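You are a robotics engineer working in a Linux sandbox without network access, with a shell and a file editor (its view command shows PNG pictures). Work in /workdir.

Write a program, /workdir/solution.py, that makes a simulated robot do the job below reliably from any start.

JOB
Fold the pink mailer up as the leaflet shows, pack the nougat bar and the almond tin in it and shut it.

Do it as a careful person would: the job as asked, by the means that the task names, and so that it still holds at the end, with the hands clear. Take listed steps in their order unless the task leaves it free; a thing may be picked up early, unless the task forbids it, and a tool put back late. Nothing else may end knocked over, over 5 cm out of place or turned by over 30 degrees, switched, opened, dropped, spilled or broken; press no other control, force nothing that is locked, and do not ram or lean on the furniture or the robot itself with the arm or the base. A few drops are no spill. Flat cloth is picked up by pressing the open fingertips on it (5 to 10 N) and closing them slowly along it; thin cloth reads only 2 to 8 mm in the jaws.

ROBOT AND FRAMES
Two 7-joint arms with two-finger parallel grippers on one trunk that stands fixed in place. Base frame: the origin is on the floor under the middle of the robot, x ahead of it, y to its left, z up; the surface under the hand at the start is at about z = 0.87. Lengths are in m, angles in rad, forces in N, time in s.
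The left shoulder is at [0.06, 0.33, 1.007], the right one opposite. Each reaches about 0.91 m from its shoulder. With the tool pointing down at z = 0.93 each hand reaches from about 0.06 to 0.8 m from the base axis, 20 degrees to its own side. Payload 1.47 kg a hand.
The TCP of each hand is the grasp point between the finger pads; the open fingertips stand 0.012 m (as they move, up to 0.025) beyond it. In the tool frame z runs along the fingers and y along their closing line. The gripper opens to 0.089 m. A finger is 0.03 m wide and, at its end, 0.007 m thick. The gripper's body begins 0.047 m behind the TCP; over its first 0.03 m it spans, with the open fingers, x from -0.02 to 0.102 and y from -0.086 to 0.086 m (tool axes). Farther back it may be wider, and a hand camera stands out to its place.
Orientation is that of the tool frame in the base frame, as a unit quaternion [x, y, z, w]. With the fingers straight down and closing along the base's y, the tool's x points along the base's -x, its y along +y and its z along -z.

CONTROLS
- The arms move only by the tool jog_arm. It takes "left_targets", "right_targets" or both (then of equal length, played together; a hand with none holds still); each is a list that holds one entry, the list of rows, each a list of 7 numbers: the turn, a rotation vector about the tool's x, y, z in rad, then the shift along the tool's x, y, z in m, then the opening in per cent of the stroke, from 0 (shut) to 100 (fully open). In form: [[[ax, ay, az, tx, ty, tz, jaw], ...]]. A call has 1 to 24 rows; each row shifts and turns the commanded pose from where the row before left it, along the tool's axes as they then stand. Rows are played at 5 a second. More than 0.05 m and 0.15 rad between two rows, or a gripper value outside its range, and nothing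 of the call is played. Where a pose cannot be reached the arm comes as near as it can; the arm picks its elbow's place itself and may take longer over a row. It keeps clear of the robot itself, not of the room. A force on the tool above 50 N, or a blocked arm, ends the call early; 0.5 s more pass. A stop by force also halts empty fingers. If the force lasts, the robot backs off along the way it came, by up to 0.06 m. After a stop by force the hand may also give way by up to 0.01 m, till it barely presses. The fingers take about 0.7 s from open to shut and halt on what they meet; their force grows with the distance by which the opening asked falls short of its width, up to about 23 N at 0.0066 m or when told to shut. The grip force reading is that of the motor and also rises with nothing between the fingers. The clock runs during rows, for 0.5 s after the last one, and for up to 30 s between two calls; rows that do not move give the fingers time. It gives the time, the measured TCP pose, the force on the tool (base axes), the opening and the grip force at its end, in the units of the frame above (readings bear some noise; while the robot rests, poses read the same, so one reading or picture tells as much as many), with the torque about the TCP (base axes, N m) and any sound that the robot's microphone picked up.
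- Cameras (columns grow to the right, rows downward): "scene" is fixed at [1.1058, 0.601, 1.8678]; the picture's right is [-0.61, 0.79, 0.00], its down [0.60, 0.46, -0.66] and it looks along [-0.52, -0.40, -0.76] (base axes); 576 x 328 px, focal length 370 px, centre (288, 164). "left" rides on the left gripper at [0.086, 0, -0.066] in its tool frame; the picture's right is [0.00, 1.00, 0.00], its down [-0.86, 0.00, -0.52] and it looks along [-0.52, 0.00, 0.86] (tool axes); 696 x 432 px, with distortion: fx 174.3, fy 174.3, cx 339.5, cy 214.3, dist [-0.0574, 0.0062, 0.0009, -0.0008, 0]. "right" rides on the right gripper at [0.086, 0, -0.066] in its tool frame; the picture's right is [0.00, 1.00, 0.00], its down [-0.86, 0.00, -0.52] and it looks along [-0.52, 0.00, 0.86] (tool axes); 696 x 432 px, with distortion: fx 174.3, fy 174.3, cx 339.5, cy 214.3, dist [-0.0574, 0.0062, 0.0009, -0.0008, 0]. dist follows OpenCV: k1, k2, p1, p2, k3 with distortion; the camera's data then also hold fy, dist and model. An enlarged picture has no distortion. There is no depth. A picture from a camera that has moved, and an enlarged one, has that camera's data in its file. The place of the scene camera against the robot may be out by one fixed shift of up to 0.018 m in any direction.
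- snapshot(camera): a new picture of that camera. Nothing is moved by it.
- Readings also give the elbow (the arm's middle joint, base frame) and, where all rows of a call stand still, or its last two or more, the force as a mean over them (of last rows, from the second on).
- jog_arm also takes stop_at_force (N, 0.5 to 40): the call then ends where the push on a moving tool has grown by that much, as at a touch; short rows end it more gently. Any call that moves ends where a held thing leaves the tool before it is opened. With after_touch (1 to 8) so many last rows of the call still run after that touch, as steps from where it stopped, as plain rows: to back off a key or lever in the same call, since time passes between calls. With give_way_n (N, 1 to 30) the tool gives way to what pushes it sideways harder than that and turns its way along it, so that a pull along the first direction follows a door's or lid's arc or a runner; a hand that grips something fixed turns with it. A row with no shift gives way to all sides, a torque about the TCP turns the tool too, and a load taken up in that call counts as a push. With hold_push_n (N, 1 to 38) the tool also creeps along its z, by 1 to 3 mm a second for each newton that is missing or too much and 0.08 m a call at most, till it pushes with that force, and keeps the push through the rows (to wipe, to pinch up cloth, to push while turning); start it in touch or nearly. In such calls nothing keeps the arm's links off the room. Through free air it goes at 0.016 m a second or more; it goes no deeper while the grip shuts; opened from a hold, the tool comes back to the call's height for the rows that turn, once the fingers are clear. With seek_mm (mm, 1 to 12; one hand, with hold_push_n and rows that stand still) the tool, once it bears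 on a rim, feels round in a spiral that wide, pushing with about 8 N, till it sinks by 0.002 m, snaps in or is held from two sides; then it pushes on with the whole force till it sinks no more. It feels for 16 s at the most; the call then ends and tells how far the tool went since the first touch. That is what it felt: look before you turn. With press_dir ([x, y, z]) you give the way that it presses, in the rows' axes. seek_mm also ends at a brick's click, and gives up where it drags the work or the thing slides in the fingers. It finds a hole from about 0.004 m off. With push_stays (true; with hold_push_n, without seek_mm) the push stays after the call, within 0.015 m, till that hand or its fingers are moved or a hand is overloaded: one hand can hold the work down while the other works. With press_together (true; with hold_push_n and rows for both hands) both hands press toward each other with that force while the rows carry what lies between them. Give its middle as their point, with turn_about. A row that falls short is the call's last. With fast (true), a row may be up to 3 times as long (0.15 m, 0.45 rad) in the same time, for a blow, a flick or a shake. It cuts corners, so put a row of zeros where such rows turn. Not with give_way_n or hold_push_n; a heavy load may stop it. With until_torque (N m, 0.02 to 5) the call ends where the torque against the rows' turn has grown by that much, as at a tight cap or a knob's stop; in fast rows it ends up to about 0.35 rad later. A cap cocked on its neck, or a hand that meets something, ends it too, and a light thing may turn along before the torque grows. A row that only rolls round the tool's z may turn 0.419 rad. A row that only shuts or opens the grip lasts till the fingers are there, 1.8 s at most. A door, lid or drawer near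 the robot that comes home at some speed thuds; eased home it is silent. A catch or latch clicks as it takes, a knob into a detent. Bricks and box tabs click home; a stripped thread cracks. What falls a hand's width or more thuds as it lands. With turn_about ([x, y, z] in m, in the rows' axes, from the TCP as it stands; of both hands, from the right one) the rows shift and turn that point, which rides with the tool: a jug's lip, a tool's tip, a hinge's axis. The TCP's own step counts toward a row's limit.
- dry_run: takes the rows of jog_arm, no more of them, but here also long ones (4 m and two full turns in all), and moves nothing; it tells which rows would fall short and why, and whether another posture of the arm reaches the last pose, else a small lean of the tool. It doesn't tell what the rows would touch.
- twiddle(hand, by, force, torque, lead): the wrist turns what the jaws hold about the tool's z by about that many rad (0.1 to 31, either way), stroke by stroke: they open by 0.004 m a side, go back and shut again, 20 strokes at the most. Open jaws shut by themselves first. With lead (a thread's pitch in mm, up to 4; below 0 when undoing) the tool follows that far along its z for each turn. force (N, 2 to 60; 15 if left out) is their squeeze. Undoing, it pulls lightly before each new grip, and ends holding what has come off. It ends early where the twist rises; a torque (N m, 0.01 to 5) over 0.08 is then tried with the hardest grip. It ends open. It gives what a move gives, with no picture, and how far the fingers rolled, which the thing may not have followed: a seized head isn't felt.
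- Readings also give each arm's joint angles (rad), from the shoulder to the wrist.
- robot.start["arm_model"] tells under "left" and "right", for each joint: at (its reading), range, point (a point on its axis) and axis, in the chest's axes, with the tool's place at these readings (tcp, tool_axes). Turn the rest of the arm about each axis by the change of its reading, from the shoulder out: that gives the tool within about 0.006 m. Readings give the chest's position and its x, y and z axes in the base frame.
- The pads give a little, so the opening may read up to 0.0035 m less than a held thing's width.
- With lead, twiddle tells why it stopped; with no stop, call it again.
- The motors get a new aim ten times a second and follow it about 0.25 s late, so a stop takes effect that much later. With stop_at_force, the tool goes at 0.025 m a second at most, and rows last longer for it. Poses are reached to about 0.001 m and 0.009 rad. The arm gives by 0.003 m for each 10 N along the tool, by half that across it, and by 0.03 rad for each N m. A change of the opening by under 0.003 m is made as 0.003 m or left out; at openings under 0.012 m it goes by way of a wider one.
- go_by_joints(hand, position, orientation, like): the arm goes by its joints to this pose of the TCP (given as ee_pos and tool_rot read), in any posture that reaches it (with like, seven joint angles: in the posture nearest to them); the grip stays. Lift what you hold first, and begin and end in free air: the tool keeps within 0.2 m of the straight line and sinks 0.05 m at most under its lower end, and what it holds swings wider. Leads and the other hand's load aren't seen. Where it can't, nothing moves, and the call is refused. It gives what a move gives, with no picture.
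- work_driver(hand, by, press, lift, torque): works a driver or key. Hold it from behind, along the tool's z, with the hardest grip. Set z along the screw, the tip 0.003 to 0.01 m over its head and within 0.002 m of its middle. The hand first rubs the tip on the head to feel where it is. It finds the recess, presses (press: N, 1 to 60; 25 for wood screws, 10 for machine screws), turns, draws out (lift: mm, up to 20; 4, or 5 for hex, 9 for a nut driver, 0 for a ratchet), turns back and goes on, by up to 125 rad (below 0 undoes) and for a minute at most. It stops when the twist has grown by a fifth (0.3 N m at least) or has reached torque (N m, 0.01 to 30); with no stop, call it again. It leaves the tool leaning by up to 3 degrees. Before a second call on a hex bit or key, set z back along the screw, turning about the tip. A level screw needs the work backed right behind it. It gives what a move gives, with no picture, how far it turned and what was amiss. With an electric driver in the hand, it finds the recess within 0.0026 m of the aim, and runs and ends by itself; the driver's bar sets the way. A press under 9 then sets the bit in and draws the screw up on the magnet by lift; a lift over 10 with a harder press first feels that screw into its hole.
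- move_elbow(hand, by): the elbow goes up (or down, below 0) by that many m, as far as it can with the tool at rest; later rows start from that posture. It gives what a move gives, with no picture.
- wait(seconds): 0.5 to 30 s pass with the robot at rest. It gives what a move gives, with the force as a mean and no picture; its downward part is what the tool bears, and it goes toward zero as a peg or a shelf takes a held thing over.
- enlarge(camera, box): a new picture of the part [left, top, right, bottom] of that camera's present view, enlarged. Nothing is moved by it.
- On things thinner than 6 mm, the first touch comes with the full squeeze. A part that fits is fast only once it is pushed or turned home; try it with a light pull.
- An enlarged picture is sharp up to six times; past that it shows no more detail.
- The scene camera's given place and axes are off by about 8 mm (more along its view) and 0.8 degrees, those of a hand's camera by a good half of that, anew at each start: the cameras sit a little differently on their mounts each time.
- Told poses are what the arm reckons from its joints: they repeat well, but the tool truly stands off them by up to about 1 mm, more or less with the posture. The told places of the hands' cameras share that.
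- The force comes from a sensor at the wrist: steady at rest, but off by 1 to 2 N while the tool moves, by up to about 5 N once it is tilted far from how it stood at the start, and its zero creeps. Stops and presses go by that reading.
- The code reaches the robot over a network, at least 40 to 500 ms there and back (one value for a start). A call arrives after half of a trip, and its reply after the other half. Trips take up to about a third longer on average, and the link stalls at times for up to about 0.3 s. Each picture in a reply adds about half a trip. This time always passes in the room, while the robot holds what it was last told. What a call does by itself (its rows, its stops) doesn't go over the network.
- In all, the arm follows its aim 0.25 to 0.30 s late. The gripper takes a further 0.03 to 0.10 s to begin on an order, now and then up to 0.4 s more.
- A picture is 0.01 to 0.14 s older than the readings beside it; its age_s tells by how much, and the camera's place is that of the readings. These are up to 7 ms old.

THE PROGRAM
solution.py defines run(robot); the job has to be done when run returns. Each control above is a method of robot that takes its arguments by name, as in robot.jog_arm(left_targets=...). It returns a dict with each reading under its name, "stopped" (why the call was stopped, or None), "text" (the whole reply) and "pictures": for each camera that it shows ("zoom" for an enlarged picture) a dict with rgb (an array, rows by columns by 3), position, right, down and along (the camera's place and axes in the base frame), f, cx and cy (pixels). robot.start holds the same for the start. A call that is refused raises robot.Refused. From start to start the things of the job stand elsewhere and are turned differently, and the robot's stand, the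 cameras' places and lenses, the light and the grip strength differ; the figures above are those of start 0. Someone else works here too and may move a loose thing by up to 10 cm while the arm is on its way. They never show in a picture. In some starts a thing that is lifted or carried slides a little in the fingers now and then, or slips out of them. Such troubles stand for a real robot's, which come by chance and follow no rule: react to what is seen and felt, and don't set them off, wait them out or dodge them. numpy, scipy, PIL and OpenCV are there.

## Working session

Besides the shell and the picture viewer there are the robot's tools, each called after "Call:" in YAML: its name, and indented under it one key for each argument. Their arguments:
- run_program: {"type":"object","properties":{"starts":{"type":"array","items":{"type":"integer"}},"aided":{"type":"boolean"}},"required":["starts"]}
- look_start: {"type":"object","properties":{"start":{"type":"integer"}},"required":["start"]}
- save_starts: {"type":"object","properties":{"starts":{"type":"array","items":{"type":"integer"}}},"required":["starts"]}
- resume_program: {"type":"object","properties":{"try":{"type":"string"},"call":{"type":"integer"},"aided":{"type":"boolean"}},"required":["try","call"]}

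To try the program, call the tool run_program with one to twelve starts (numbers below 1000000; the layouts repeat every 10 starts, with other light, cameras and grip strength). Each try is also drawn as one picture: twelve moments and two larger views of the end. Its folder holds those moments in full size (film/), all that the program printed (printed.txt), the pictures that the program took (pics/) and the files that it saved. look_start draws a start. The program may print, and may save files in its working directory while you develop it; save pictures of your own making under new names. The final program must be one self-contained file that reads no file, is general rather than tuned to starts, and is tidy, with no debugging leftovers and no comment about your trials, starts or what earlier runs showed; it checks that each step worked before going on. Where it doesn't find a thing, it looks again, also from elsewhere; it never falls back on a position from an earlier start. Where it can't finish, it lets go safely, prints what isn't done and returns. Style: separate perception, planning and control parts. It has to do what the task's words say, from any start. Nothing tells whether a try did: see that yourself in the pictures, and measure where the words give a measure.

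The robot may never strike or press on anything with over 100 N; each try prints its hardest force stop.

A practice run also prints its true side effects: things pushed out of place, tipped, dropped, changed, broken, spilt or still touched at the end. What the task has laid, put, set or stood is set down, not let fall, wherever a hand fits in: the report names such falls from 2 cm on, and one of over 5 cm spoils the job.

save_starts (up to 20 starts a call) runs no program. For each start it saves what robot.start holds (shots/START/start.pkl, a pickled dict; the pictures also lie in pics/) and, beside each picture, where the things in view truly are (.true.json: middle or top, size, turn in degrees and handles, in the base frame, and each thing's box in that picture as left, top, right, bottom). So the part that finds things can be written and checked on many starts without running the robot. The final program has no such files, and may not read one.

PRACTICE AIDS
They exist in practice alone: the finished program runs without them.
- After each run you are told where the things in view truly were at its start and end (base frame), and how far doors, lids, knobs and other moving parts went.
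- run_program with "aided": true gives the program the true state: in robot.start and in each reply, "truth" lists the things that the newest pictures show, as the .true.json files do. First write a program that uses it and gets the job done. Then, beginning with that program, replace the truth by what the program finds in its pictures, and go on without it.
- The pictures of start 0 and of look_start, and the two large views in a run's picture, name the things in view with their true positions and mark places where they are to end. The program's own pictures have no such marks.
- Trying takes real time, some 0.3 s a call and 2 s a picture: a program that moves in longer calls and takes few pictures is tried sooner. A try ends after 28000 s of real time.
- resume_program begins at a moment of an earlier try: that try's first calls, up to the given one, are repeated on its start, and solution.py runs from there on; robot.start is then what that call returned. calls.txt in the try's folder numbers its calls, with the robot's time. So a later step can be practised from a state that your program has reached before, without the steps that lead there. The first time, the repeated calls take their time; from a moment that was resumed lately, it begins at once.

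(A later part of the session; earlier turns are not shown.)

```bash
cd /workdir/dev; cat see.py
```

```text
# ----------------------------------------------------------------------------------------
# Perception: pictures
# ----------------------------------------------------------------------------------------

GRIPPER_BALLS = ((0.0, 0.0, -72.0, 52.0), (0.0, 0.0, -120.0, 62.0), (0.0, 0.0, -180.0, 60.0), (0.0, 0.0, -240.0, 60.0))
CAMERA_BALL = (72.0, 0.0, -72.0, 42.0)


def axes_of(picture):
    return Rotation.from_matrix(np.column_stack([picture[key] for key in ('right', 'down', 'along')])).as_matrix()


def distorted(lens, rays):
    """Pixels of rays that are given in a camera's axes."""
    x, y = (rays[..., k] / np.maximum(rays[..., 2], 1e-3) for k in (0, 1))
    if 'dist' in lens:
        k1, k2, p1, p2, k3 = lens['dist']
        r2 = np.minimum(x * x + y * y, 8.0)
        radial = 1.0 + r2 * (k1 + r2 * (k2 + r2 * k3))
        x, y = x * radial + 2.0 * p1 * x * y + p2 * (r2 + 2.0 * x * x), y * radial + p1 * (r2 + 2.0 * y * y) + 2.0 * p2 * x * y
    return np.stack([lens['f'] * x + lens['cx'], lens.get('fy', lens['f']) * y + lens['cy']], -1) - 0.5


def hand_balls(position, attitude, opening, whole):
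    """Balls (x, y, z, radius) that cover a gripper; unless `whole`, what its own camera sees of it."""
    balls = [(0.0, side * (opening / 2.0 + out), along, radius) for side in (-1.0, 1.0)
             for out, along, radius in ((4.0, 10.0, 17.0), (8.0, -12.0, 21.0), (14.0, -38.0, 25.0))]
    balls = np.array(balls + (list(GRIPPER_BALLS) + [CAMERA_BALL] if whole else [GRIPPER_BALLS[0]])) * MM
    return np.c_[position + balls[:, :3] @ attitude.T, balls[:, 3]]


def sample(image, pixels):
    flat = np.asarray(pixels, np.float32).reshape(-1, 2)
    rows = -(-len(flat) // 1024)
    padded = np.resize(flat, (rows, 1024, 2))
    values = cv2.remap(image, padded, None, cv2.INTER_LINEAR, borderMode=cv2.BORDER_REPLICATE)
    return values.reshape(rows * 1024, -1)[:len(flat)].reshape(np.shape(pixels)[:-1] + image.shape[2:])


class View:
    """A picture, the place of its camera, and the parts of the robot that may be in the way."""

    def __init__(self, picture, camera, tool, balls):
        self.picture, self.camera, self.tool, self.balls = picture, camera, tool, balls
        self.told = np.array(picture['position']), axes_of(picture)
        red, green, blue = cv2.split(cv2.GaussianBlur(np.asarray(picture['rgb'], np.float32), (0, 0), 0.9) + 12.0)
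        self.chroma = red + blue - 2.0 * green
        self.magenta, self.blue, self.light = np.log(red * blue / green ** 2), np.log(blue / red), np.log(red + green)
        self.pink = np.clip((self.magenta - 0.08) / 0.12, 0.0, 1.0)
        self.correct(np.zeros(6))

    def correct(self, error):
        """Allows for the camera's error on its mount: a shift (mm) and a turn (degrees) in tool axes."""
        self.position = self.told[0] + self.tool @ error[:3] * MM
        self.axes = from_rotvec(self.tool @ np.radians(error[3:])) @ self.told[1]

    def project(self, points):
        return distorted(self.picture, (points - self.position) @ self.axes)

    def votes(self):
        """1 where the picture is pink, -1 where it is not, and 0 on the robot and round the rim."""
        votes = 2.0 * self.pink - 1.0
        for *centre, radius in self.balls:
            way = np.array(centre) - self.position
            if way @ self.axes[:, 2] > radius:
                first = unit(np.cross(way, self.axes[:, 0]))
                ring = [centre + radius * turn(unit(way), angle) @ first for angle in np.arange(0.0, 6.2, 0.4)]
                cv2.fillConvexPoly(votes, self.project(np.array(ring)).clip(-5000, 5000).astype(np.int32), 0.0)
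        votes[[0, -1]], votes[:, [0, -1]] = 0.0, 0.0
        return votes

    def shows(self, points):
        """Which points lie in the picture and are not behind the robot."""
        pixels = self.project(points)
        inside = np.all((pixels > 3.0) & (pixels < np.array(self.pink.shape[::-1]) - 4.0), -1)
        rays, centres = points - self.position, self.balls[:, :3] - self.position
        part = np.clip(rays @ centres.T / np.sum(rays ** 2, -1)[..., None], 0.0, 1.0)
        misses = np.linalg.norm(part[..., None] * rays[..., None, :] - centres, axis=-1) > self.balls[:, 3]
        return inside & misses.all(-1) & (rays @ self.axes[:, 2] > 0.02)


# ----------------------------------------------------------------------------------------
# Perception: the mailer, by fitting the edges of its panels to the pictures
# ----------------------------------------------------------------------------------------

NAMES = list(PANELS)
LEEWAY = {'back': 3.0, 'lid': 8.0, 'tuck': 2.0}
Shape = namedtuple('Shape', 'box angles')


def panel_samples():
    """Points along the panels' outlines with their outward directions and, on a crease, the panel
    that turns about it; points on the panels' faces; and each panel as half planes."""
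    edges, faces, planes = [], [], np.tile([0.0, 0.0, -np.inf], (len(NAMES), 16, 1))
    for index, (name, panel) in enumerate(PANELS.items()):
        corners = panel.outline
        for first, last in zip(corners, np.roll(corners, -1, 0)):
            length = np.linalg.norm(last - first)
            out = np.array([last[1] - first[1], first[0] - last[0]]) / length
            out *= np.sign(out @ (first - corners.mean(0)))
            for part in (np.arange(int(length / 9.0)) + 0.5) / max(int(length / 9.0), 1):
                point = first + (last - first) * part
                creases = [k for k, (other, piece) in enumerate(PANELS.items()) if piece.parent and name in (other, piece.parent)
                           and abs((point - piece.pivot[:2]) @ piece.out[:2]) < 0.1]
                edges.append((index, *point, *out, creases[0] if creases else -1))
        hull = cv2.convexHull(corners.astype(np.float32))[:, 0].astype(float)
        for k, (first, last) in enumerate(zip(hull, np.roll(hull, -1, 0))):
            out = unit([last[1] - first[1], first[0] - last[0]])
            out *= np.sign(out @ (first - hull.mean(0)))
            planes[index, k] = *out, -out @ first
        low, high = corners.min(0) + 5.0, corners.max(0) - 5.0
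        grid = [np.linspace(a, b, 1 + int(abs(b - a) / 16.0)) for a, b in zip(low, high)]
        faces += [(index, x, y) for x in grid[0] for y in grid[1] if np.all(planes[index] @ (x, y, 1.0) < -3.0)]
    return np.array(edges), np.array(faces), planes


EDGES, FACES, HALF_PLANES = panel_samples()


def frames(shape):
    """Rotation and shift (mm) from each panel's flat place to the base frame."""
    rots, shifts = (np.array(column) for column in zip(*fold(shape.angles).values()))
    return shape.box.axes @ rots, shifts @ shape.box.axes.T + shape.box.origin / MM


def in_space(placing, panels, points):
    return (np.einsum('nij,nj->ni', placing[0][panels], points) + placing[1][panels]) * MM


def outline_points(shape):
    return in_space(frames(shape), EDGES[:, 0].astype(int), np.c_[EDGES[:, 1:3], np.zeros(len(EDGES))])


def in_sight(view, placing, samples):
    """Of these samples, those that the view shows: their rows, and their flat points on the face that is seen."""
    rots, shifts = placing
    panels = samples[:, 0].astype(int)
    eyes = np.einsum('pji,pj->pi', rots, view.position / MM - shifts) - CARD / 2.0 * UP
    flat = np.c_[samples[:, 1:3], CARD * (eyes[panels, 2] > 0.0)]
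    points = in_space(placing, panels, flat)
    distances = np.linalg.norm(points - view.position, axis=1) / MM
    local = np.einsum('pji,npj->npi', rots, points[:, None] / MM - shifts) - CARD / 2.0 * UP
    part = eyes[:, 2] / (eyes[:, 2] - local[..., 2] + 1e-9)
    hits = eyes[:, :2] + part[..., None] * (local[..., :2] - eyes[:, :2])
    within = (np.einsum('npi,pki->npk', hits, HALF_PLANES[..., :2]) + HALF_PLANES[..., 2]).max(-1) < 0.0
    hidden = within & (part > 0.0) & (part < 1.0 - 0.8 / distances[:, None]) & (panels[:, None] != np.arange(len(NAMES)))
    rows = np.flatnonzero(~hidden.any(1) & (np.abs(eyes[panels, 2]) > 0.1 * distances) & view.shows(points))
    return rows, flat[rows]


class Outline:
    """The edges of a shape that one view shows. A crease is an edge only from outside, and when it is bent."""

    def __init__(self, view, shape):
        placing = frames(shape)
        rows, flat = in_sight(view, placing, EDGES)
        creases = EDGES[rows, 5].astype(int)
        bends = np.array([shape.angles.get(name, 0.0) for name in NAMES])[creases]
        sharp = (creases < 0) | (np.where(flat[:, 2] > 0.0, -bends, bends) > 50.0)
        rows, self.flat = rows[sharp], flat[sharp]
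        self.view, self.panels, self.out = view, EDGES[rows, 0].astype(int), np.c_[EDGES[rows, 3:5], np.zeros(len(rows))]
        self.pixels = self.project(placing)
        tangents = self.project(placing, np.cross(UP, self.out)) - self.pixels
        self.lengths = np.linalg.norm(tangents, axis=1)
        self.tangents = tangents / self.lengths[:, None]
        normals = self.tangents[:, ::-1] * [1.0, -1.0]
        self.normals = normals * np.sign(np.sum(normals * (self.project(placing, self.out) - self.pixels), 1))[:, None]
        self.scales = view.picture['f'] * MM / np.linalg.norm(in_space(placing, self.panels, self.flat) - view.position, axis=1)

    def project(self, placing, offset=0.0):
        return self.view.project(in_space(placing, self.panels, self.flat + offset))

    def match(self, slack):
        """For each edge point, how far (mm) outward the picture has an edge, and how clear (0 to 1)
        that is; edges count the less, the further they lie beyond `slack` mm."""
        if not len(self.pixels):
            return np.zeros(0), np.zeros(0)
        reach = int(np.ceil(2.2 * slack * self.scales.max())) + 3
        across = np.arange(-reach, reach + 1.0)
        lines = self.pixels[:, None] + across[:, None] * self.normals[:, None]
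        chroma = np.mean([sample(self.view.chroma, lines + along * self.tangents[:, None]) for along in (-2.0, 0.0, 2.0)], 0)
        drop = (chroma[:, :-2] - chroma[:, 2:]) / (np.maximum(chroma[:, :-2], chroma[:, 2:]).clip(0.0) + 20.0)
        strength = np.maximum(drop, -0.5 * drop) * sample(self.view.pink, lines[:, :-2] - self.normals[:, None])
        before, peak, after = strength[:, :-2], strength[:, 1:-1], strength[:, 2:]
        offsets = (across[2:-2] + 0.5 * (after - before) / np.maximum(2.0 * peak - before - after, 1e-6)) / self.scales[:, None]
        clarity = np.where((peak >= before) & (peak > after), peak ** 2 / (peak ** 2 + 0.12 ** 2), 0.0)
        clarity = clarity * np.exp(-0.5 * np.minimum(offsets / slack, 9.0) ** 2)
        best = np.arange(len(clarity)), clarity.argmax(1)
        return offsets[best], clarity[best]


def agreement(views, shape, slack):
    """How well a shape fits: edges that are there count for it, missing edges and faces against it.
    Also gives the share of its edges that are there."""
    score, found, length = 0.0, 0.0, 1e-6
    for view in views:
        outline = Outline(view, shape)
        weights, (_, clarity) = outline.lengths / outline.scales, outline.match(slack)
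        placing = frames(shape)
        rows, flat = in_sight(view, placing, FACES)
        faces = sample(view.pink, view.project(in_space(placing, FACES[rows, 0].astype(int), flat))) if len(rows) else np.zeros(0)
        score += weights @ (clarity - 0.3) - 0.7 * np.sum(1.0 - faces)
        found, length = found + weights @ clarity, length + weights.sum()
    return score, found / length


def changed(shape, creases, change):
    """A shape shifted (mm), turned and with these creases bent further (degrees)."""
    box = Pose(*(shape.box.origin + [change[0] * MM, change[1] * MM, 0.0]), shape.box.yaw + np.radians(change[2]))
    return Shape(box, {**shape.angles, **{name: shape.angles.get(name, 0.0) + more for name, more in zip(creases, change[3:])}})


def edge_equations(view, shape, creases, slack):
    """An outline, the offsets of the picture's edges from it, their weights, and how the offsets go with the shape."""
    outline = Outline(view, shape)
    offsets, clarity = outline.match(slack)
    moves = [outline.project(frames(changed(shape, creases, 0.1 * step))) for step in np.eye(3 + len(creases))]
    return outline, offsets, clarity ** 2 * outline.lengths / outline.scales, edge_slopes(outline, moves)


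def edge_slopes(outline, moves):
    return np.column_stack([np.sum((pixels - outline.pixels) * outline.normals, 1) / outline.scales / 0.1 for pixels in moves])


def refine(views, shape, leeway, slacks=(6.0, 4.0, 2.5, 1.5, 1.5)):
    """Draws a shape onto the edges near it. `leeway` tells how far (degrees) each crease may be off."""
    creases = list(leeway)
    stiffness = np.diag(2.0 / np.array([10.0, 10.0, 4.0, *leeway.values()]) ** 2)
    total = np.zeros(len(stiffness))
    for slack in slacks:
        normal, pull = stiffness * slack, -stiffness @ total * slack
        for view in views:
            _, offsets, weights, slopes = edge_equations(view, shape, creases, slack)
            normal, pull = normal + slopes.T @ (weights[:, None] * slopes), pull + slopes.T @ (weights * offsets)
        change = np.linalg.solve(normal, pull)
        shape, total = changed(shape, creases, change), total + change
    return shape


def telltales(view, shape):
    """Points (mm, the box's frame) that should look pink, and points beside the outline that should not:
    there the view has neither a panel nor its mirror image in the table."""
    placing, outline = frames(shape), Outline(view, shape)
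    covered = np.zeros(view.pink.shape, np.float32)
    for index, panel in enumerate(PANELS.values()):
        corners = in_space(placing, [index] * len(panel.outline), np.c_[panel.outline, np.zeros(len(panel.outline))])
        for image in (corners, corners - 2.0 * (corners - TABLE_Z) * UP):
            cv2.fillPoly(covered, [view.project(image).clip(-5000, 5000).astype(np.int32)], 1.0)
    inside, outside = (in_space(placing, outline.panels, outline.flat + reach * outline.out) for reach in (-9.0, 9.0))
    free = sample(covered, view.project(outside)) < 0.5 if len(outside) else []
    return shape.box.local(inside[free][::2]), shape.box.local(outside[free][::2])


def search(views, shape, reach, turns):
    """The place that best covers the pink, up to `reach` mm from the shape's and at one of these turns (degrees)."""
    grid = np.arange(-reach, reach + 1.0, 10.0) * MM
    origins = shape.box.origin + np.stack(np.meshgrid(grid, grid, [0.0]), -1).reshape(-1, 3)
    scores = np.zeros((len(turns), len(origins)))
    for view in views:
        votes = view.votes()
        for sign, points in zip((1.0, -1.0), telltales(view, shape)):
            for row, angle in zip(scores, turns if len(points) else ()):
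                offsets = points @ turn(UP, shape.box.yaw + np.radians(angle)).T * MM
                row += sign * sample(votes, view.project(origins[:, None] + offsets)).sum(1)
    row, column = np.unravel_index(scores.argmax(), scores.shape)
    return Shape(Pose(*origins[column], shape.box.yaw + np.radians(turns[row])), shape.angles)


def coverage(views, shape):
    """The share of a shape's telltales that look as they should, less the share that do not."""
    votes = [sign * sample(view.votes(), view.project(shape.box.point(points)))
             for view in views for sign, points in zip((1.0, -1.0), telltales(view, shape)) if len(points)]
    return sum(part.sum() for part in votes) / (8.0 + sum(np.count_nonzero(part) for part in votes))


def sweep(views, shape, crease, low, high):
    """The shape with this crease at the angle that fits best; of like angles, the one expected."""
    expected = shape.angles.get(crease, 0.0)
    angles = np.append(np.arange(low, high + 1.0, 4.0), expected)
    shapes = [Shape(shape.box, {**shape.angles, crease: angle}) for angle in angles]
    scores = [agreement(views, trial, 3.0)[0] for trial in shapes] - 1.5 * np.tanh(np.abs(angles - expected) / 20.0)
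    return shapes[int(np.argmax(scores))]


def fit_mailer(views, shape, outcomes, swept, locked):
    """The mailer as the views show it. It was last seen as `shape`, and may since have been moved or have
    come to one of the `outcomes`; the creases in `swept` may stand at any angle, those `locked` are known."""
    def settled(trial):
        return refine(views, trial, {name: LEEWAY.get(name, 5.0) for name in trial.angles if name not in locked})

    def best(trials):
        scores = [agreement(views, trial, 2.5)[0] for trial in trials]
        return trials[int(np.argmax(np.array(scores) - 1.5 * np.arange(len(scores))))]

    def with_lid(trial):
        lid = trial.angles.get('lid')
        return trial if lid is None else sweep(views, trial, 'lid', lid - 28.0, lid + 28.0)

    guesses = [{**shape.angles, **outcome} for outcome in [*outcomes, {}]]
    first = Shape(shape.box, guesses[0])
    elsewhere = search(views, first, 120.0, np.arange(-40.0, 41.0, 8.0))
    places = [first] if elsewhere.box.is_near(first.box, 11.0, 5.0) else [first, elsewhere]
    box = best([settled(with_lid(place)) for place in places]).box
    beside = [Pose(*box.point([x, 0.0, 0.0]), box.yaw) for x in (0.0, -8.0, 8.0)]
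    box = best([settled(with_lid(Shape(place, guesses[0]))) for place in beside]).box
    shape = best([settled(with_lid(Shape(box, angles))) for angles in guesses])
    for crease in swept:
        shape = sweep(views, shape, crease, -44.0, 116.0)
    return settled(shape)


def calibrate(views, shape):
    """The place of the flat blank and the error of each hand's camera, from views of many sides."""
    stiffness = np.diag(1.0 / np.array([50.0, 50.0, 10.0] + 2 * ([3.0] * 3 + [0.3] * 3)) ** 2)
    total = np.zeros(15)
    for slack in (8.0, 6.0, 4.0, 2.5, 1.5, 1.2, 1.2):
        normal, pull = stiffness.copy(), -stiffness @ total
        for view in views:
            first = 3 + 6 * HANDS.index(view.camera)
            view.correct(total[first:first + 6])
            outline, offsets, weights, own = edge_equations(view, shape, [], slack)
            moves = []
            for step in np.eye(6):
                view.correct(total[first:first + 6] + 0.1 * step)
                moves.append(outline.project(frames(shape)))
            slopes = np.zeros((len(offsets), 15))
            slopes[:, :3], slopes[:, first:first + 6] = own, edge_slopes(outline, moves)
            normal, pull = normal + slopes.T @ (weights[:, None] * slopes), pull + slopes.T @ (weights * offsets)
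        change = np.linalg.solve(normal, pull)
        shape, total = changed(shape, [], change), total + change
    return shape, dict(zip(HANDS, total[3:].reshape(2, 6)))


# ----------------------------------------------------------------------------------------
# Perception: the bar and the tin, by the print on their tops
# ----------------------------------------------------------------------------------------


def square(half, step):
    line = np.arange(-int(half / step), int(half / step) + 1) * step
    return np.meshgrid(line, line)


def patch_mean(image, patch):
    return cv2.filter2D(image, -1, (patch / patch.sum()).astype(np.float32), borderType=cv2.BORDER_REPLICATE)


def bar_likeness(view, pixels, step):
    """A light label between two blue ends."""
    x, y = square(58.0, step)
    blue, light = np.clip((sample(view.blue, pixels) - np.median(view.blue)) / 0.6, 0.0, 1.0), sample(view.light, pixels)
    label, flanks = ((np.abs(x) < 43.0) & rows for rows in (np.abs(y) < 17.0, np.abs(np.abs(y) - 20.5) < 3.5))
    ends = [(np.abs(x - side * 49.5) < 6.5) & (np.abs(y) < 17.0) for side in (-1.0, 1.0)]
    contrast = sum(np.tanh(patch_mean(light, label) - patch_mean(light, other)) for other in (flanks, ends[0] | ends[1]))
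    return (np.minimum(*(patch_mean(blue, end) for end in ends)) - patch_mean(blue, label)) * (0.7 + 0.3 * contrast)


def tin_likeness(view, pixels, step):
    """A red disc that stands out from what is round it on all sides."""
    x, y = square(34.0, step)
    red, radius, bearing = np.clip(sample(view.magenta, pixels), -0.3, 1.5), np.hypot(x, y), np.arctan2(y, x)
    sectors = [np.cos(bearing - middle) > 0.7 for middle in np.arange(6) * np.pi / 3.0]
    rim = np.abs(radius - 25.0 - 1.5 * step) < 1.5 * step + 0.5
    steps_down = [patch_mean(red, (radius < 24.5) & (radius > 14.0) & sector) - patch_mean(red, rim & sector) for sector in sectors]
    return np.minimum(1.5 * np.min(steps_down, 0), np.mean(steps_down, 0))


LIKENESS = {BAR: bar_likeness, TIN: tin_likeness}


def spot_item(item, view, near, reach, step, turns):
    """What is most like an item, up to `reach` mm from `near` and at one of these turns from it, and how like."""
    x, y = square(reach + item.length / 2.0, step)
    best = None, -np.inf
    for angle in turns if item is BAR else [0.0]:
        frame = Pose(*near.origin, near.yaw + np.radians(angle))
        points = frame.point(np.stack([x, y, np.full_like(x, item.height)], -1))
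        likeness = np.where(np.hypot(x, y) <= reach, LIKENESS[item](view, view.project(points), step), -np.inf)
        at = np.unravel_index(likeness.argmax(), likeness.shape)
        if likeness[at] > best[1]:
            best = Pose(*frame.point([x[at], y[at], 0.0]), frame.yaw), likeness[at]
    return best


def best_sighting(item, views, near, reach):
    """Where the views show an item, up to `reach` mm from `near`, or None."""
    for view in views:
        rough, _ = spot_item(item, view, near, reach, 4.0, np.arange(0.0, 180.0, 8.0))
        spot, likeness = spot_item(item, view, rough, 10.0, 1.0, np.arange(-8.0, 8.1, 1.0))
        if likeness > 0.3:
            return spot
    return None


class Eyes:
    """Takes the pictures, and allows for how the hands' cameras sit on their mounts."""

    def __init__(self, robot, hands):
        self.robot, self.hands = robot, hands
        self.lenses = {hand: robot.start['pictures'][hand] for hand in HANDS}
        self.errors = {camera: np.zeros(6) for camera in (*HANDS, 'scene')}
        self.mounts = {}
        for hand, picture in self.lenses.items():
            position, attitude = hands.pose(hand)
            self.mounts[hand] = (np.array(picture['position']) - position) @ attitude, attitude.T @ axes_of(picture)

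    def view(self, picture, camera):
        balls = np.vstack([hand_balls(*self.hands.pose(hand), self.hands.opening(hand), hand != camera) for hand in HANDS])
        view = View(picture, camera, self.hands.pose(camera)[1] if camera in HANDS else np.eye(3), balls)
        view.correct(self.errors[camera])
        return view

    def snapshot(self, camera):
        return self.view(self.robot.snapshot(camera=camera)['pictures'][camera], camera)

    def photograph(self, hand, points):
        """An enlarged picture that holds these points."""
        position, attitude = self.hands.pose(hand)
        offset, axes = self.mounts[hand]
        pixels = distorted(self.lenses[hand], ((points - position) @ attitude - offset) @ axes)
        height, width = self.lenses[hand]['rgb'].shape[:2]
        left, top = np.clip(pixels.min(0) - 16.0, 0.0, [width - 60, height - 60])
        right, bottom = np.clip(pixels.max(0) + 16.0, [left + 59, top + 59], [width, height])
        return self.view(self.robot.enlarge(camera=hand, box=[int(left), int(top), int(right), int(bottom)])['pictures']['zoom'], hand)
```

```bash
cd /workdir/dev; cat fl.sh sm.sh; ls /workdir; ls /workdir/runs 2>/dev/null | tail -20; ./fl.sh 047_start22 5 55
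```

```text
#!/bin/bash
# fl.sh RUN FROM TO : calls of full.txt without joints
awk -v a=$2 -v b=$3 '/^#[0-9]+ /{n=substr($1,2)+0; if(n>=a&&n<=b)print}' /workdir/runs/$1/full.txt | grep -vE "enlarge|snapshot| wait *$" | sed -E 's/ el=[0-9]+ q=[-0-9,]+//g; s/ +/ /g' | cut -c1-${4:-165}
#!/bin/bash
# brief digest of run folders
for d in /workdir/runs/$1_start*; do echo "--- $(basename $d) $(tail -1 $d/log.txt)"; grep -E "TROUBLE|NOT DONE|!!|CRASH|Error" $d/log.txt | grep -vE "hardest press of base, trunk or arm so far: [0-9]* N$|heard: click, click$" | cut -c1-${2:-190}; done
__pycache__
dev
pics
runs
shots
solution.py
start0
041_start17
041_start18
041_start19
042_start12
043_start11
043_start12
043_start15
043_start17
043_start19
044_start12
045_start17
046_start17
047_start20
047_start21
047_start22
047_start23
047_start24
047_start26
047_start27
047_start28
#5 12s get_ready:7 go_by_joints l tip=[391.8 139.9 349.1] F=[1 0 0] op=0.0 off=[ 581.2 -102. ],-49 
#6 12s get_ready:8 l tip=[392.7 140.2 348.7] F=[0 0 0] op=0.0 off=[ 581.2 -102. ],-49 
#7 14s withdraw:1<get_ready:9 l tip=[392.9 139.7 298.6] F=[0 0 0] op=0.0 r tip=[ 442.5 -380.4 268.7] F=[0 0 0] op=0.0 off=[ 581.2 -102. ],-49 
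#9 survey [ 580. -100.] -48
#11 L1 lr moved=[ 0.5 -3.8],-1 err=[-1.8 -3.4],0.0 cov=0.82 
#13 24s pick:4<park_bar:2 r tip=[ 197.4 -112.5 105.3] F=[0 0 0] op=61.9 off=[1.7 3.4],-0 
#15 26s pick:14<park_bar:2 r tip=[ 199.7 -110.4 39.6] F=[0 0 0] op=61.9 off=[1.7 3.4],-0 
#16 28s pick:15<park_bar:2 r tip=[ 199.3 -110.5 5.4] F=[0 0 0] op=61.9 off=[1.7 3.4],-0 
#17 30s pick:16<park_bar:2 r tip=[ 200. -110.6 4.9] F=[0 0 0] op=31.9 off=[1.7 3.4],-0 
#18 31s let_go:10 r tip=[ 199.9 -110.6 6.9] F=[0 0 0] op=50.0 off=[1.7 3.4],-0 
#19 34s let_go:11 r tip=[ 199.6 -110.9 77.5] F=[0 0 0] op=50.0 off=[1.7 3.4],-0 
#20 38s withdraw:1<let_go:12 r tip=[ 121.5 -283.6 270.4] F=[0 0 0] op=50.0 off=[1.8 3.4],-0 
#22 L2 lr moved=[-0.2 -0.4],-0 err=[-1.9 -3.8],0.0 cov=0.80 
#25 46s pick:4<park_bar:2 r tip=[ 245.6 -181.9 104.5] F=[0 0 0] op=61.9 off=[1.9 3.8],0 
#28 49s let_go:10 r tip=[ 245.5 -181.8 109.4] F=[0 0 0] op=80.0 off=[1.9 3.8],0 
#29 51s let_go:11 r tip=[ 245.7 -181.8 180. ] F=[0 0 0] op=80.0 off=[1.9 3.8],-0 
#30 56s withdraw:1<let_go:12 r tip=[ 119.7 -285.9 276.4] F=[0 0 0] op=80.0 off=[1.9 3.8],-0 
#32 L3 lr moved=[-0.1 0.3],-0 err=[-2.1 -3.4],0.0 cov=0.81 
#35 63s pick:4<park_bar:2 r tip=[ 245.1 -182.1 104.9] F=[0 0 0] op=61.9 off=[2. 3.5],0 
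#38 66s let_go:10 r tip=[ 244.9 -182.1 110. ] F=[0 0 0] op=80.0 off=[2. 3.5],0 
#39 69s let_go:11 r tip=[ 244.6 -182.5 180.6] F=[0 0 0] op=80.0 off=[2.1 3.4],-0 
#40 73s withdraw:1<let_go:12 r tip=[ 119.7 -286.5 275.9] F=[0 0 0] op=80.0 off=[2.1 3.4],-0 
#42 L4 lr moved=[ 0.1 -0.1],-0 err=[-1.9 -3.5],0.0 cov=0.81 
#45 81s pick:4<park_bar:2 r tip=[ 245.6 -182.2 104.4] F=[0 0 0] op=61.9 off=[1.9 3.6],0 
#47 83s pick:14<park_bar:2 r tip=[ 249.3 -180. 40.4] F=[0 0 0] op=61.9 off=[1.9 3.6],0 
#48 85s pick:15<park_bar:2 r tip=[ 249.1 -179.6 4.7] F=[0 0 0] op=61.9 off=[1.9 3.6],0 
#49 87s pick:16<park_bar:2 r tip=[ 248.9 -179.6 4.8] F=[0 0 0] op=34.4 off=[1.9 3.6],0 
#50 90s carry_item:1<park_bar:3 r tip=[ 371.8 -237.4 24.8] F=[ 0 0 -1] op=34.4 off=[1.9 3.5],-0 
#51 92s set_down:3<park_bar:4 r tip=[ 372.4 -236.9 3.2] F=[0 0 0] op=34.4 off=[1.9 3.5],-0 STOP stopped in row 1 (right hand): the force
#52 94s set_down:7<park_bar:4 r tip=[ 372.6 -237.6 5.1] F=[0 0 0] op=44.3 off=[1.9 3.5],-0 
#53 96s set_down:9<park_bar:4 r tip=[ 372.7 -237.5 79.9] F=[0 0 0] op=44.1 off=[1.9 3.5],-0 
#54 99s withdraw:1<park_bar:5 r tip=[ 121.4 -284.9 268.9] F=[0 0 0] op=44.3 off=[1.9 3.5],-0 
#55 100s withdraw:4<park_bar:5 go_by_joints r tip=[ 121.6 -283.7 269.2] F=[0 0 0] op=44.1 off=[1.9 3.5],-0 
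```

```bash
cd /workdir/dev; cat dbg.py x2.py r1.py; cat lk.py t2.py
```

```text
import pickle, os, sys
np.set_printoptions(precision=1, suppress=True, linewidth=200)
NAMED = {'front wall': 'front', 'back wall': 'back', 'lid': 'lid', 'tuck flap': 'tuck'}
for _s in SIDES:
    NAMED.update({f'{_s} front ear': f'{_s} front ear', f'{_s} back ear': f'{_s} back ear', f'{_s} outer wall': f'{_s} outer', f'{_s} wall top': f'{_s} top', f'{_s} inner wall': f'{_s} inner', f'{_s} lid wing': f'{_s} wing'})
def abbr(n): return n if ' ' not in n else ''.join(w[0] for w in n.split()).upper()
def true_angles(r):
    return {NAMED[t['name'][12:]]: t['now'] for t in r.get('truth', []) if t['name'][12:] in NAMED}
def true_thing(r, name):
    return next((t for t in r.get('truth', []) if t['name'] == name), None)
def true_box(r):
    m = true_thing(r, 'pink mailer')
    if m is None: return None
    a = np.radians(m['yaw']); c = np.array(m['centre'][:2]); A = [np.zeros(2)]; B = [c]
    for t in r['truth']:
        n = NAMED.get(t['name'][12:])
        if n and PANELS[n].parent == 'floor':
            A.append(PANELS[n].pivot[:2] * MM); B.append(np.array(t['pivot'][:2]))
    A = np.array(A); B = np.array(B); ac = A - A.mean(0); bc = B - B.mean(0)
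    w = 0.003
    a = np.arctan2((ac[:, 0] * bc[:, 1] - ac[:, 1] * bc[:, 0]).sum() + w * np.sin(a), (ac * bc).sum() + w * np.cos(a))
    o = B.mean(0) - turn(UP, a)[:2, :2] @ A.mean(0)
    return Pose(o[0], o[1], 0.87, a)
class Spy:
    """wraps the robot: logs every call"""
    def __init__(s, robot, first):
        s._r = robot; s.start = dict(robot.start); s.n = first; s.last = robot.start; s.known = {}; s.seen = {}; s.Refused = robot.Refused; s.job = None; s.t = 0.0; s.trace = [(first, 'start', h, robot.start[h + '_joint angles']) for h in HANDS]
        s.log = open('log.txt', 'w'); s.full = open('full.txt', 'w')
        if first:
            s.start['arm_model'] = pickle.load(open(f'/workdir/runs/{RESUME}/states.pkl', 'rb'))['arm_model']
            s.start['pictures'] = {k: s.snapshot(camera=k)['pictures'][k] for k in HANDS}
    def __getattr__(s, name):
        def call(**kw):
            f = sys._getframe(1); chain = []
            while f:
                if type(f.f_locals.get('self')).__name__ == 'Dev' and f.f_code.co_name not in ('move', 'achieve', 'work', '<lambda>', '<genexpr>'): chain.append(f'{f.f_code.co_name}:{f.f_lineno - f.f_code.co_firstlineno}')
                f = f.f_back
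            where = '<'.join(chain[:2])
            try: r = s.last = getattr(s._r, name)(**kw)
            except s.Refused as e: s.n += 1; s.say(f'  !! #{s.n} {where} {name} REFUSED', str(e)[:250]); raise
            s.n += 1; s.t = r.get('time_s', s.t)
            for t in r.get('truth', []): s.known[t['name']] = t
            known = ('time_s', 'left_', 'right_', 'chest', 'right joints', 'left joints')
            odd = [l for l in r['text'].split('\n') if not l.startswith(known) and 'changed by as much' not in l and 'times; it' not in l and l != 'taken' and not l.startswith(('stops so far', 'hardest press'))]
            loud = [l for l in odd if 'left the tool' not in l]
            if loud: s.say(f'  !! #{s.n} {where}', ' | '.join(loud)[:230])
            box = s.job and s.job.box or Pose(0, 0, TABLE_Z, 0); out = ''
            for h in HANDS:
                if h + '_targets' in kw or kw.get('hand') == h:
                    R = Rotation.from_quat(r[h + '_tool_rot']).as_matrix(); o = r[h + '_opening'] / MM
                    out += f" {h[0]} tip={box.local(np.array(r[h + '_ee_pos']) + R[:, 2] * tip_length(o) * MM)} F={np.round(np.array(r[h + '_ft_force']) @ box.axes).astype(int)} op={o:.1f} el={r[h + '_elbow'][2] * 100:.0f} q={','.join(f'{np.degrees(q):.0f}' for q in r[h + '_joint angles'])}"
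                    s.trace.append((s.n, where, h, r[h + '_joint angles'])); pickle.dump(s.trace, open('trace.pkl', 'wb'))
            now = {abbr(k): round(v) for k, v in true_angles(r).items()}; ch = {k: v for k, v in now.items() if abs(s.seen.get(k, 0) - v) > 1}; s.seen.update(ch)
            t = true_box(r)
            if t is not None and not t.is_near(box, 3.0, 1.5): out += f' off={box.local(t.origin)[:2]},{np.degrees(wrap(t.yaw - box.yaw)):.0f}'
            print(f'#{s.n} {s.t:.0f}s {where} {name if name != "jog_arm" else ""}{out}', ' '.join(f'{k}={v}' for k, v in ch.items()), 'STOP ' + r['stopped'][:40] if r.get('stopped') else '', file=s.full, flush=True)
            return r
        return call
    def say(s, *a):
        print(*a, file=s.log, flush=True); print(*a, file=s.full, flush=True)

STATE = ('box', 'angles', 'locked', 'handle', 'load')
def pack_state(v):
    return ('pose', *v.origin, v.yaw) if isinstance(v, Pose) else v
class Dev(Job):
    def __init__(s, robot):
        first = CALL if 'left' not in robot.start.get('pictures', {}) or 'scene' not in robot.start['pictures'] else 0
        spy = Spy(robot, first); super().__init__(spy); s.robot = spy; spy.job = s; s.say = spy.say; s.k = 0; s.skip = None
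        s.states = {'arm_model': spy.start['arm_model']}
        if first:
            st = pickle.load(open(f'/workdir/runs/{RESUME}/states.pkl', 'rb'))[first]
            s.box = Pose(*st['box']); s.angles, s.locked, s.handle, s.eyes.errors, s.skip = st['angles'], st['locked'], st['handle'], st['errors'], st['step']
            s.hands.aim, s.hands.jaw = st['aim'], st['jaw']
    def get_ready(s):
        if not s.skip: super().get_ready()
    def survey(s, elsewhere=False):
        if s.skip: return
        super().survey(elsewhere); s.say(f'#{s.robot.n} survey', s.box.origin[:2] * 1000, f'{np.degrees(s.box.yaw):.0f}')
    def achieve(s, step):
        if s.skip and step.name != s.skip: return
        s.skip = None
        s.states[s.robot.n] = dict(step=step.name, box=(*s.box.origin, s.box.yaw), angles=dict(s.angles), locked=set(s.locked), handle=s.handle, errors=dict(s.eyes.errors), aim=dict(s.hands.aim), jaw=dict(s.hands.jaw))
        pickle.dump(s.states, open('states.pkl', 'wb'))
        s.say(f'== #{s.robot.n} {s.robot.t:.0f}s', step.name)
        def act():
            try: step.act()
            except Trouble as t: s.say(f'  TROUBLE #{s.robot.n}', str(t)[:200]); raise
        def done():
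            d = step.done()
            if not d: s.say(f'  NOT DONE #{s.robot.n}', ' '.join(f'{abbr(k)}={v:.0f}' for k, v in sorted(s.angles.items())))
            return d
        super().achieve(step._replace(act=act, done=done))
        if step.name == STOP_AFTER: raise SystemExit
    def keep(s, tag, views, **more):
        s.k += 1; t = true_box(s.robot.last)
        vs = [dict(picture=dict(v.picture, rgb=cv2.imencode('.png', v.picture['rgb'])[1]), camera=v.camera, tool=v.tool, balls=v.balls) for v in views]
        pickle.dump(dict(tag=tag, n=s.robot.n, views=vs, true=t and (*t.origin, t.yaw), angles=true_angles({'truth': list(s.robot.known.values())}), errors=dict(s.eyes.errors),
                         known=s.robot.known, **more), open(f'look{s.k:02d}.pkl', 'wb'))
        return t
    def look(s, outcomes=(), swept=()):
        if s.skip: return
        prior = dict(prior=(*s.box.origin, s.box.yaw), prior_angles=dict(s.angles), outcomes=outcomes, swept=swept, locked=set(s.locked))
        try: super().look(outcomes, swept)
        finally:
            t = s.keep('look', s.views, found=(*s.box.origin, s.box.yaw), found_angles=dict(s.angles), **prior)
            truth = true_angles({'truth': list(s.robot.known.values())}); p = Pose(*prior['prior'])
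            err = '' if t is None else f'err={t.local(s.box.origin)[:2]},{np.degrees(wrap(s.box.yaw - t.yaw)):.1f}'
            named = set(swept) | {k for o in outcomes[:1] for k in o if 'ear' not in k}
            show = [k for k in sorted({*s.angles, *truth}) if k in named or (k in truth and abs(s.angle(k) - truth[k]) > 5.5)]
            s.say(f'#{s.robot.n} L{s.k}', ''.join(v.camera[0] for v in s.views), f'moved={p.local(s.box.origin)[:2]},{np.degrees(wrap(s.box.yaw - p.yaw)):.0f}', err, f'cov={coverage(s.views, Shape(s.box, s.angles)):.2f}',
                  ' '.join(f'{abbr(k)}={s.angle(k):.0f}' + (f'/{truth[k]:.0f}' if k in truth else '') for k in show))
    def in_tray(s, item):
        p = super().in_tray(item); t = s.robot.known.get(item.name)
        s.keep('tray ' + item.name, s.tray_views + s.views, found=(*s.box.origin, s.box.yaw))
        s.say('   in tray', item.name, p, t and s.box.local(t['centre'])); return p
    def has_load(s):
        ok = super().has_load(); item, spot = s.load; t = s.robot.known.get(item.name); p, R = s.hands.pose(item.hand)
        print('   load', ok, f'{s.hands.opening(item.hand):.1f}', t and (np.array(t['centre']) - p) @ R / MM, file=s.robot.full); return ok
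RESUME, CALL, STOP_AFTER = '', 0, None
def run(robot):
    e = Dev(robot)
    try: e.work()
    except SystemExit: pass
    except Exception:
        import traceback; e.say('CRASH', traceback.format_exc()[-900:]); print('CRASH')
    e.say(f'END #{e.robot.n} {e.robot.t:.0f}s')
import pickle, glob, sys, time
src = ''.join(open(f'/workdir/dev/{f}.py').read() for f in ('geom','see','plan','ctl','job'))
exec(src)
np.set_printoptions(precision=1, suppress=True, linewidth=200)
def abbr(n): return n if ' ' not in n else ''.join(w[0] for w in n.split()).upper()
def load(path):
    d = pickle.load(open(path if path.startswith('/') else '/workdir/runs/' + path, 'rb'))
    vs = []
    for v in d['views']:
        V = View(dict(v['picture'], rgb=cv2.imdecode(v['picture']['rgb'], 1)), v['camera'], v['tool'], v['balls']); V.correct(d['errors'][v['camera']]); vs.append(V)
    d['views'] = vs
    return d
def draw(views, shapes, out='/tmp/a.png', h=420):
    ims = []
    for v in views:
        im = np.ascontiguousarray(v.picture['rgb'][:, :, ::-1])
        for s, c in zip(shapes, ((0, 255, 0), (255, 200, 0), (0, 255, 255))):
            for p in Outline(v, s).pixels: cv2.circle(im, tuple(int(round(x)) for x in p), 1, c, -1)
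        ims.append(cv2.resize(im, (int(im.shape[1] * h / im.shape[0]), h)))
    cv2.imwrite(out, np.hstack(ims))
def shutlooks():
    for f in sorted(glob.glob('/workdir/runs/04[3-9]*/look*.pkl') + glob.glob('/workdir/runs/05*/look*.pkl')):
        d = pickle.load(open(f, 'rb'))
        if d['tag'] == 'look' and d['outcomes'] and d['outcomes'][0].get('lid') == 91.0: yield f
exec(open('lk.py').read())
rows=[]
for f in sys.argv[1:]:
    d = load(f)
    s = fit_mailer(d['views'], Shape(Pose(*d['prior']), d['prior_angles']), d['outcomes'], d['swept'], d['locked'])
    print({abbr(k): (round(s.angles.get(k,0)), round(v), round(d['prior_angles'].get(k,0))) for k, v in d['angles'].items()}, d['outcomes'])
    draw(d['views'], [s, Shape(Pose(*d['true']), d['angles'])]); rows.append(cv2.imread('/tmp/a.png'))
w=max(r.shape[1] for r in rows)
cv2.imwrite('/tmp/a.png', np.vstack([np.pad(r,((0,0),(0,w-r.shape[1]),(0,0))) for r in rows]))
```

```bash
cd /workdir; ls runs/047_start22 | tr '\n' ' '; ls runs/047_start22/pics 2>/dev/null | head; ls pics | head; df -h /workdir | tail -1; cat runs/047_start22/log.txt | cut -c1-200 | head -40
```

```text
calls.txt film.png full.txt log.txt look01.pkl look02.pkl look03.pkl look04.pkl look05.pkl look06.pkl look07.pkl look08.pkl look09.pkl look10.pkl look11.pkl look12.pkl look13.pkl look14.pkl look15.pkl look16.pkl look17.pkl look18.pkl look19.pkl look20.pkl look21.pkl look22.pkl look23.pkl look24.pkl look25.pkl look26.pkl look27.pkl look28.pkl look29.pkl look30.pkl look31.pkl look32.pkl look33.pkl look34.pkl look35.pkl look36.pkl look37.pkl look38.pkl look39.pkl look40.pkl look41.pkl look42.pkl look43.pkl look44.pkl look45.pkl look46.pkl look47.pkl look48.pkl look49.pkl look50.pkl printed.txt solution.py states.pkl trace.pkl /dev/vda        252G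  2.1G   80G   3% /
#9 survey [ 580. -100.] -48
#11 L1 lr moved=[ 0.5 -3.8],-1 err=[-1.8 -3.4],0.0 cov=0.82 
== #11 14s move the bar aside
  TROUBLE #17 the nougat bar is not between the fingers
#22 L2 lr moved=[-0.2 -0.4],-0 err=[-1.9 -3.8],0.0 cov=0.80 
  NOT DONE #23 
  TROUBLE #27 the nougat bar is not where it was seen
#32 L3 lr moved=[-0.1  0.3],-0 err=[-2.1 -3.4],0.0 cov=0.81 
  NOT DONE #33 
  TROUBLE #37 the nougat bar is not where it was seen
#42 L4 lr moved=[ 0.1 -0.1],-0 err=[-1.9 -3.5],0.0 cov=0.81 
  NOT DONE #43 
#57 L5 lr moved=[0.1 0.3],-0 err=[-1.8 -3.3],0.0 cov=0.83 
== #58 100s slide the blank within reach
#67 L6 lr moved=[  14.4 -139.7],2 err=[-2.1 -2.4],-0.0 cov=0.95 
#77 L7 lr moved=[-14.  -18.5],-36 err=[-0.1 -2.3],-0.1 cov=0.96 
#86 survey [ 460. -170.] -139
#88 L8 lr moved=[-29.1  -3.3],-52 err=[ 3.2 -2.1],0.3 cov=0.95 
#97 L9 lr moved=[-12.2  -5.4],-26 err=[ 4.  -0.4],-0.2 cov=0.94 
#106 L10 lr moved=[-23.7  -1.7],-16 err=[3.2 0. ],-0.2 cov=0.95 
#113 L11 lr moved=[-11.   -4.1],-2 err=[3.6 0.2],-0.2 cov=0.93 
#115 L12 lr moved=[-0.1 -0.2],0 err=[3.5 0. ],-0.2 cov=0.94 
== #115 200s measure the blank
#130 L13 lr moved=[-3.4 -0.9],0 err=[ 0.1 -0.9],-0.1 cov=0.97 
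== #130 229s raise the front wall
#134 L14 l moved=[-1.1 -0.6],-0 err=[ 0.2 -1.2],-0.2 cov=0.94 
#142 L15 l moved=[-3.   5.5],0 err=[ 0.4 -0.3],0.0 cov=0.92 front=15/17
  !! #143 hover:2<scoop:2 the left forearm leant on something, up to 9 N
  !! #147 step_away:1<raise_front_wall:10 stopped in row 3 (right hand): the force on the tool passed its limit at 50 N (the readings are from after the stop); the commanded pose is now the measured o
  TROUBLE #147 stopped in row 3 (right hand): the force on the tool passed its limit at 50 N (the readings are from after the stop); the commanded pose is now the measured one
#155 L16 lr moved=[-0.5 -0.5],0 err=[-0.1 -0.6],0.0 cov=0.96 front=34/34
  NOT DONE #155 front=34
#159 L17 l moved=[-1.6 -0.3],-0 err=[ 0.4 -0.9],-0.2 cov=0.92 
#171 L18 lr moved=[-1.1  1.1],-0 err=[-0.  -0.2],0.2 cov=0.94 front=85/86
== #171 339s raise the back wall
#175 L19 r moved=[-2.6  3.4],0 err=[-0.4  0.2],0.2 cov=0.89 
#187 L20 r moved=[-1.2 -0.1],-0 err=[-0.2  0.1],0.2 cov=0.90 
#207 L21 lr moved=[ 0.  -5.4],2 err=[-0.1 -0.4],0.1 cov=0.88 back=88/88 lid=-33/-33 tuck=27/17
== #207 435s fold in the right ears
#212 L22 r moved=[-0.5  0.5],0 err=[-0.6  0.3],0.3 cov=0.91 
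```

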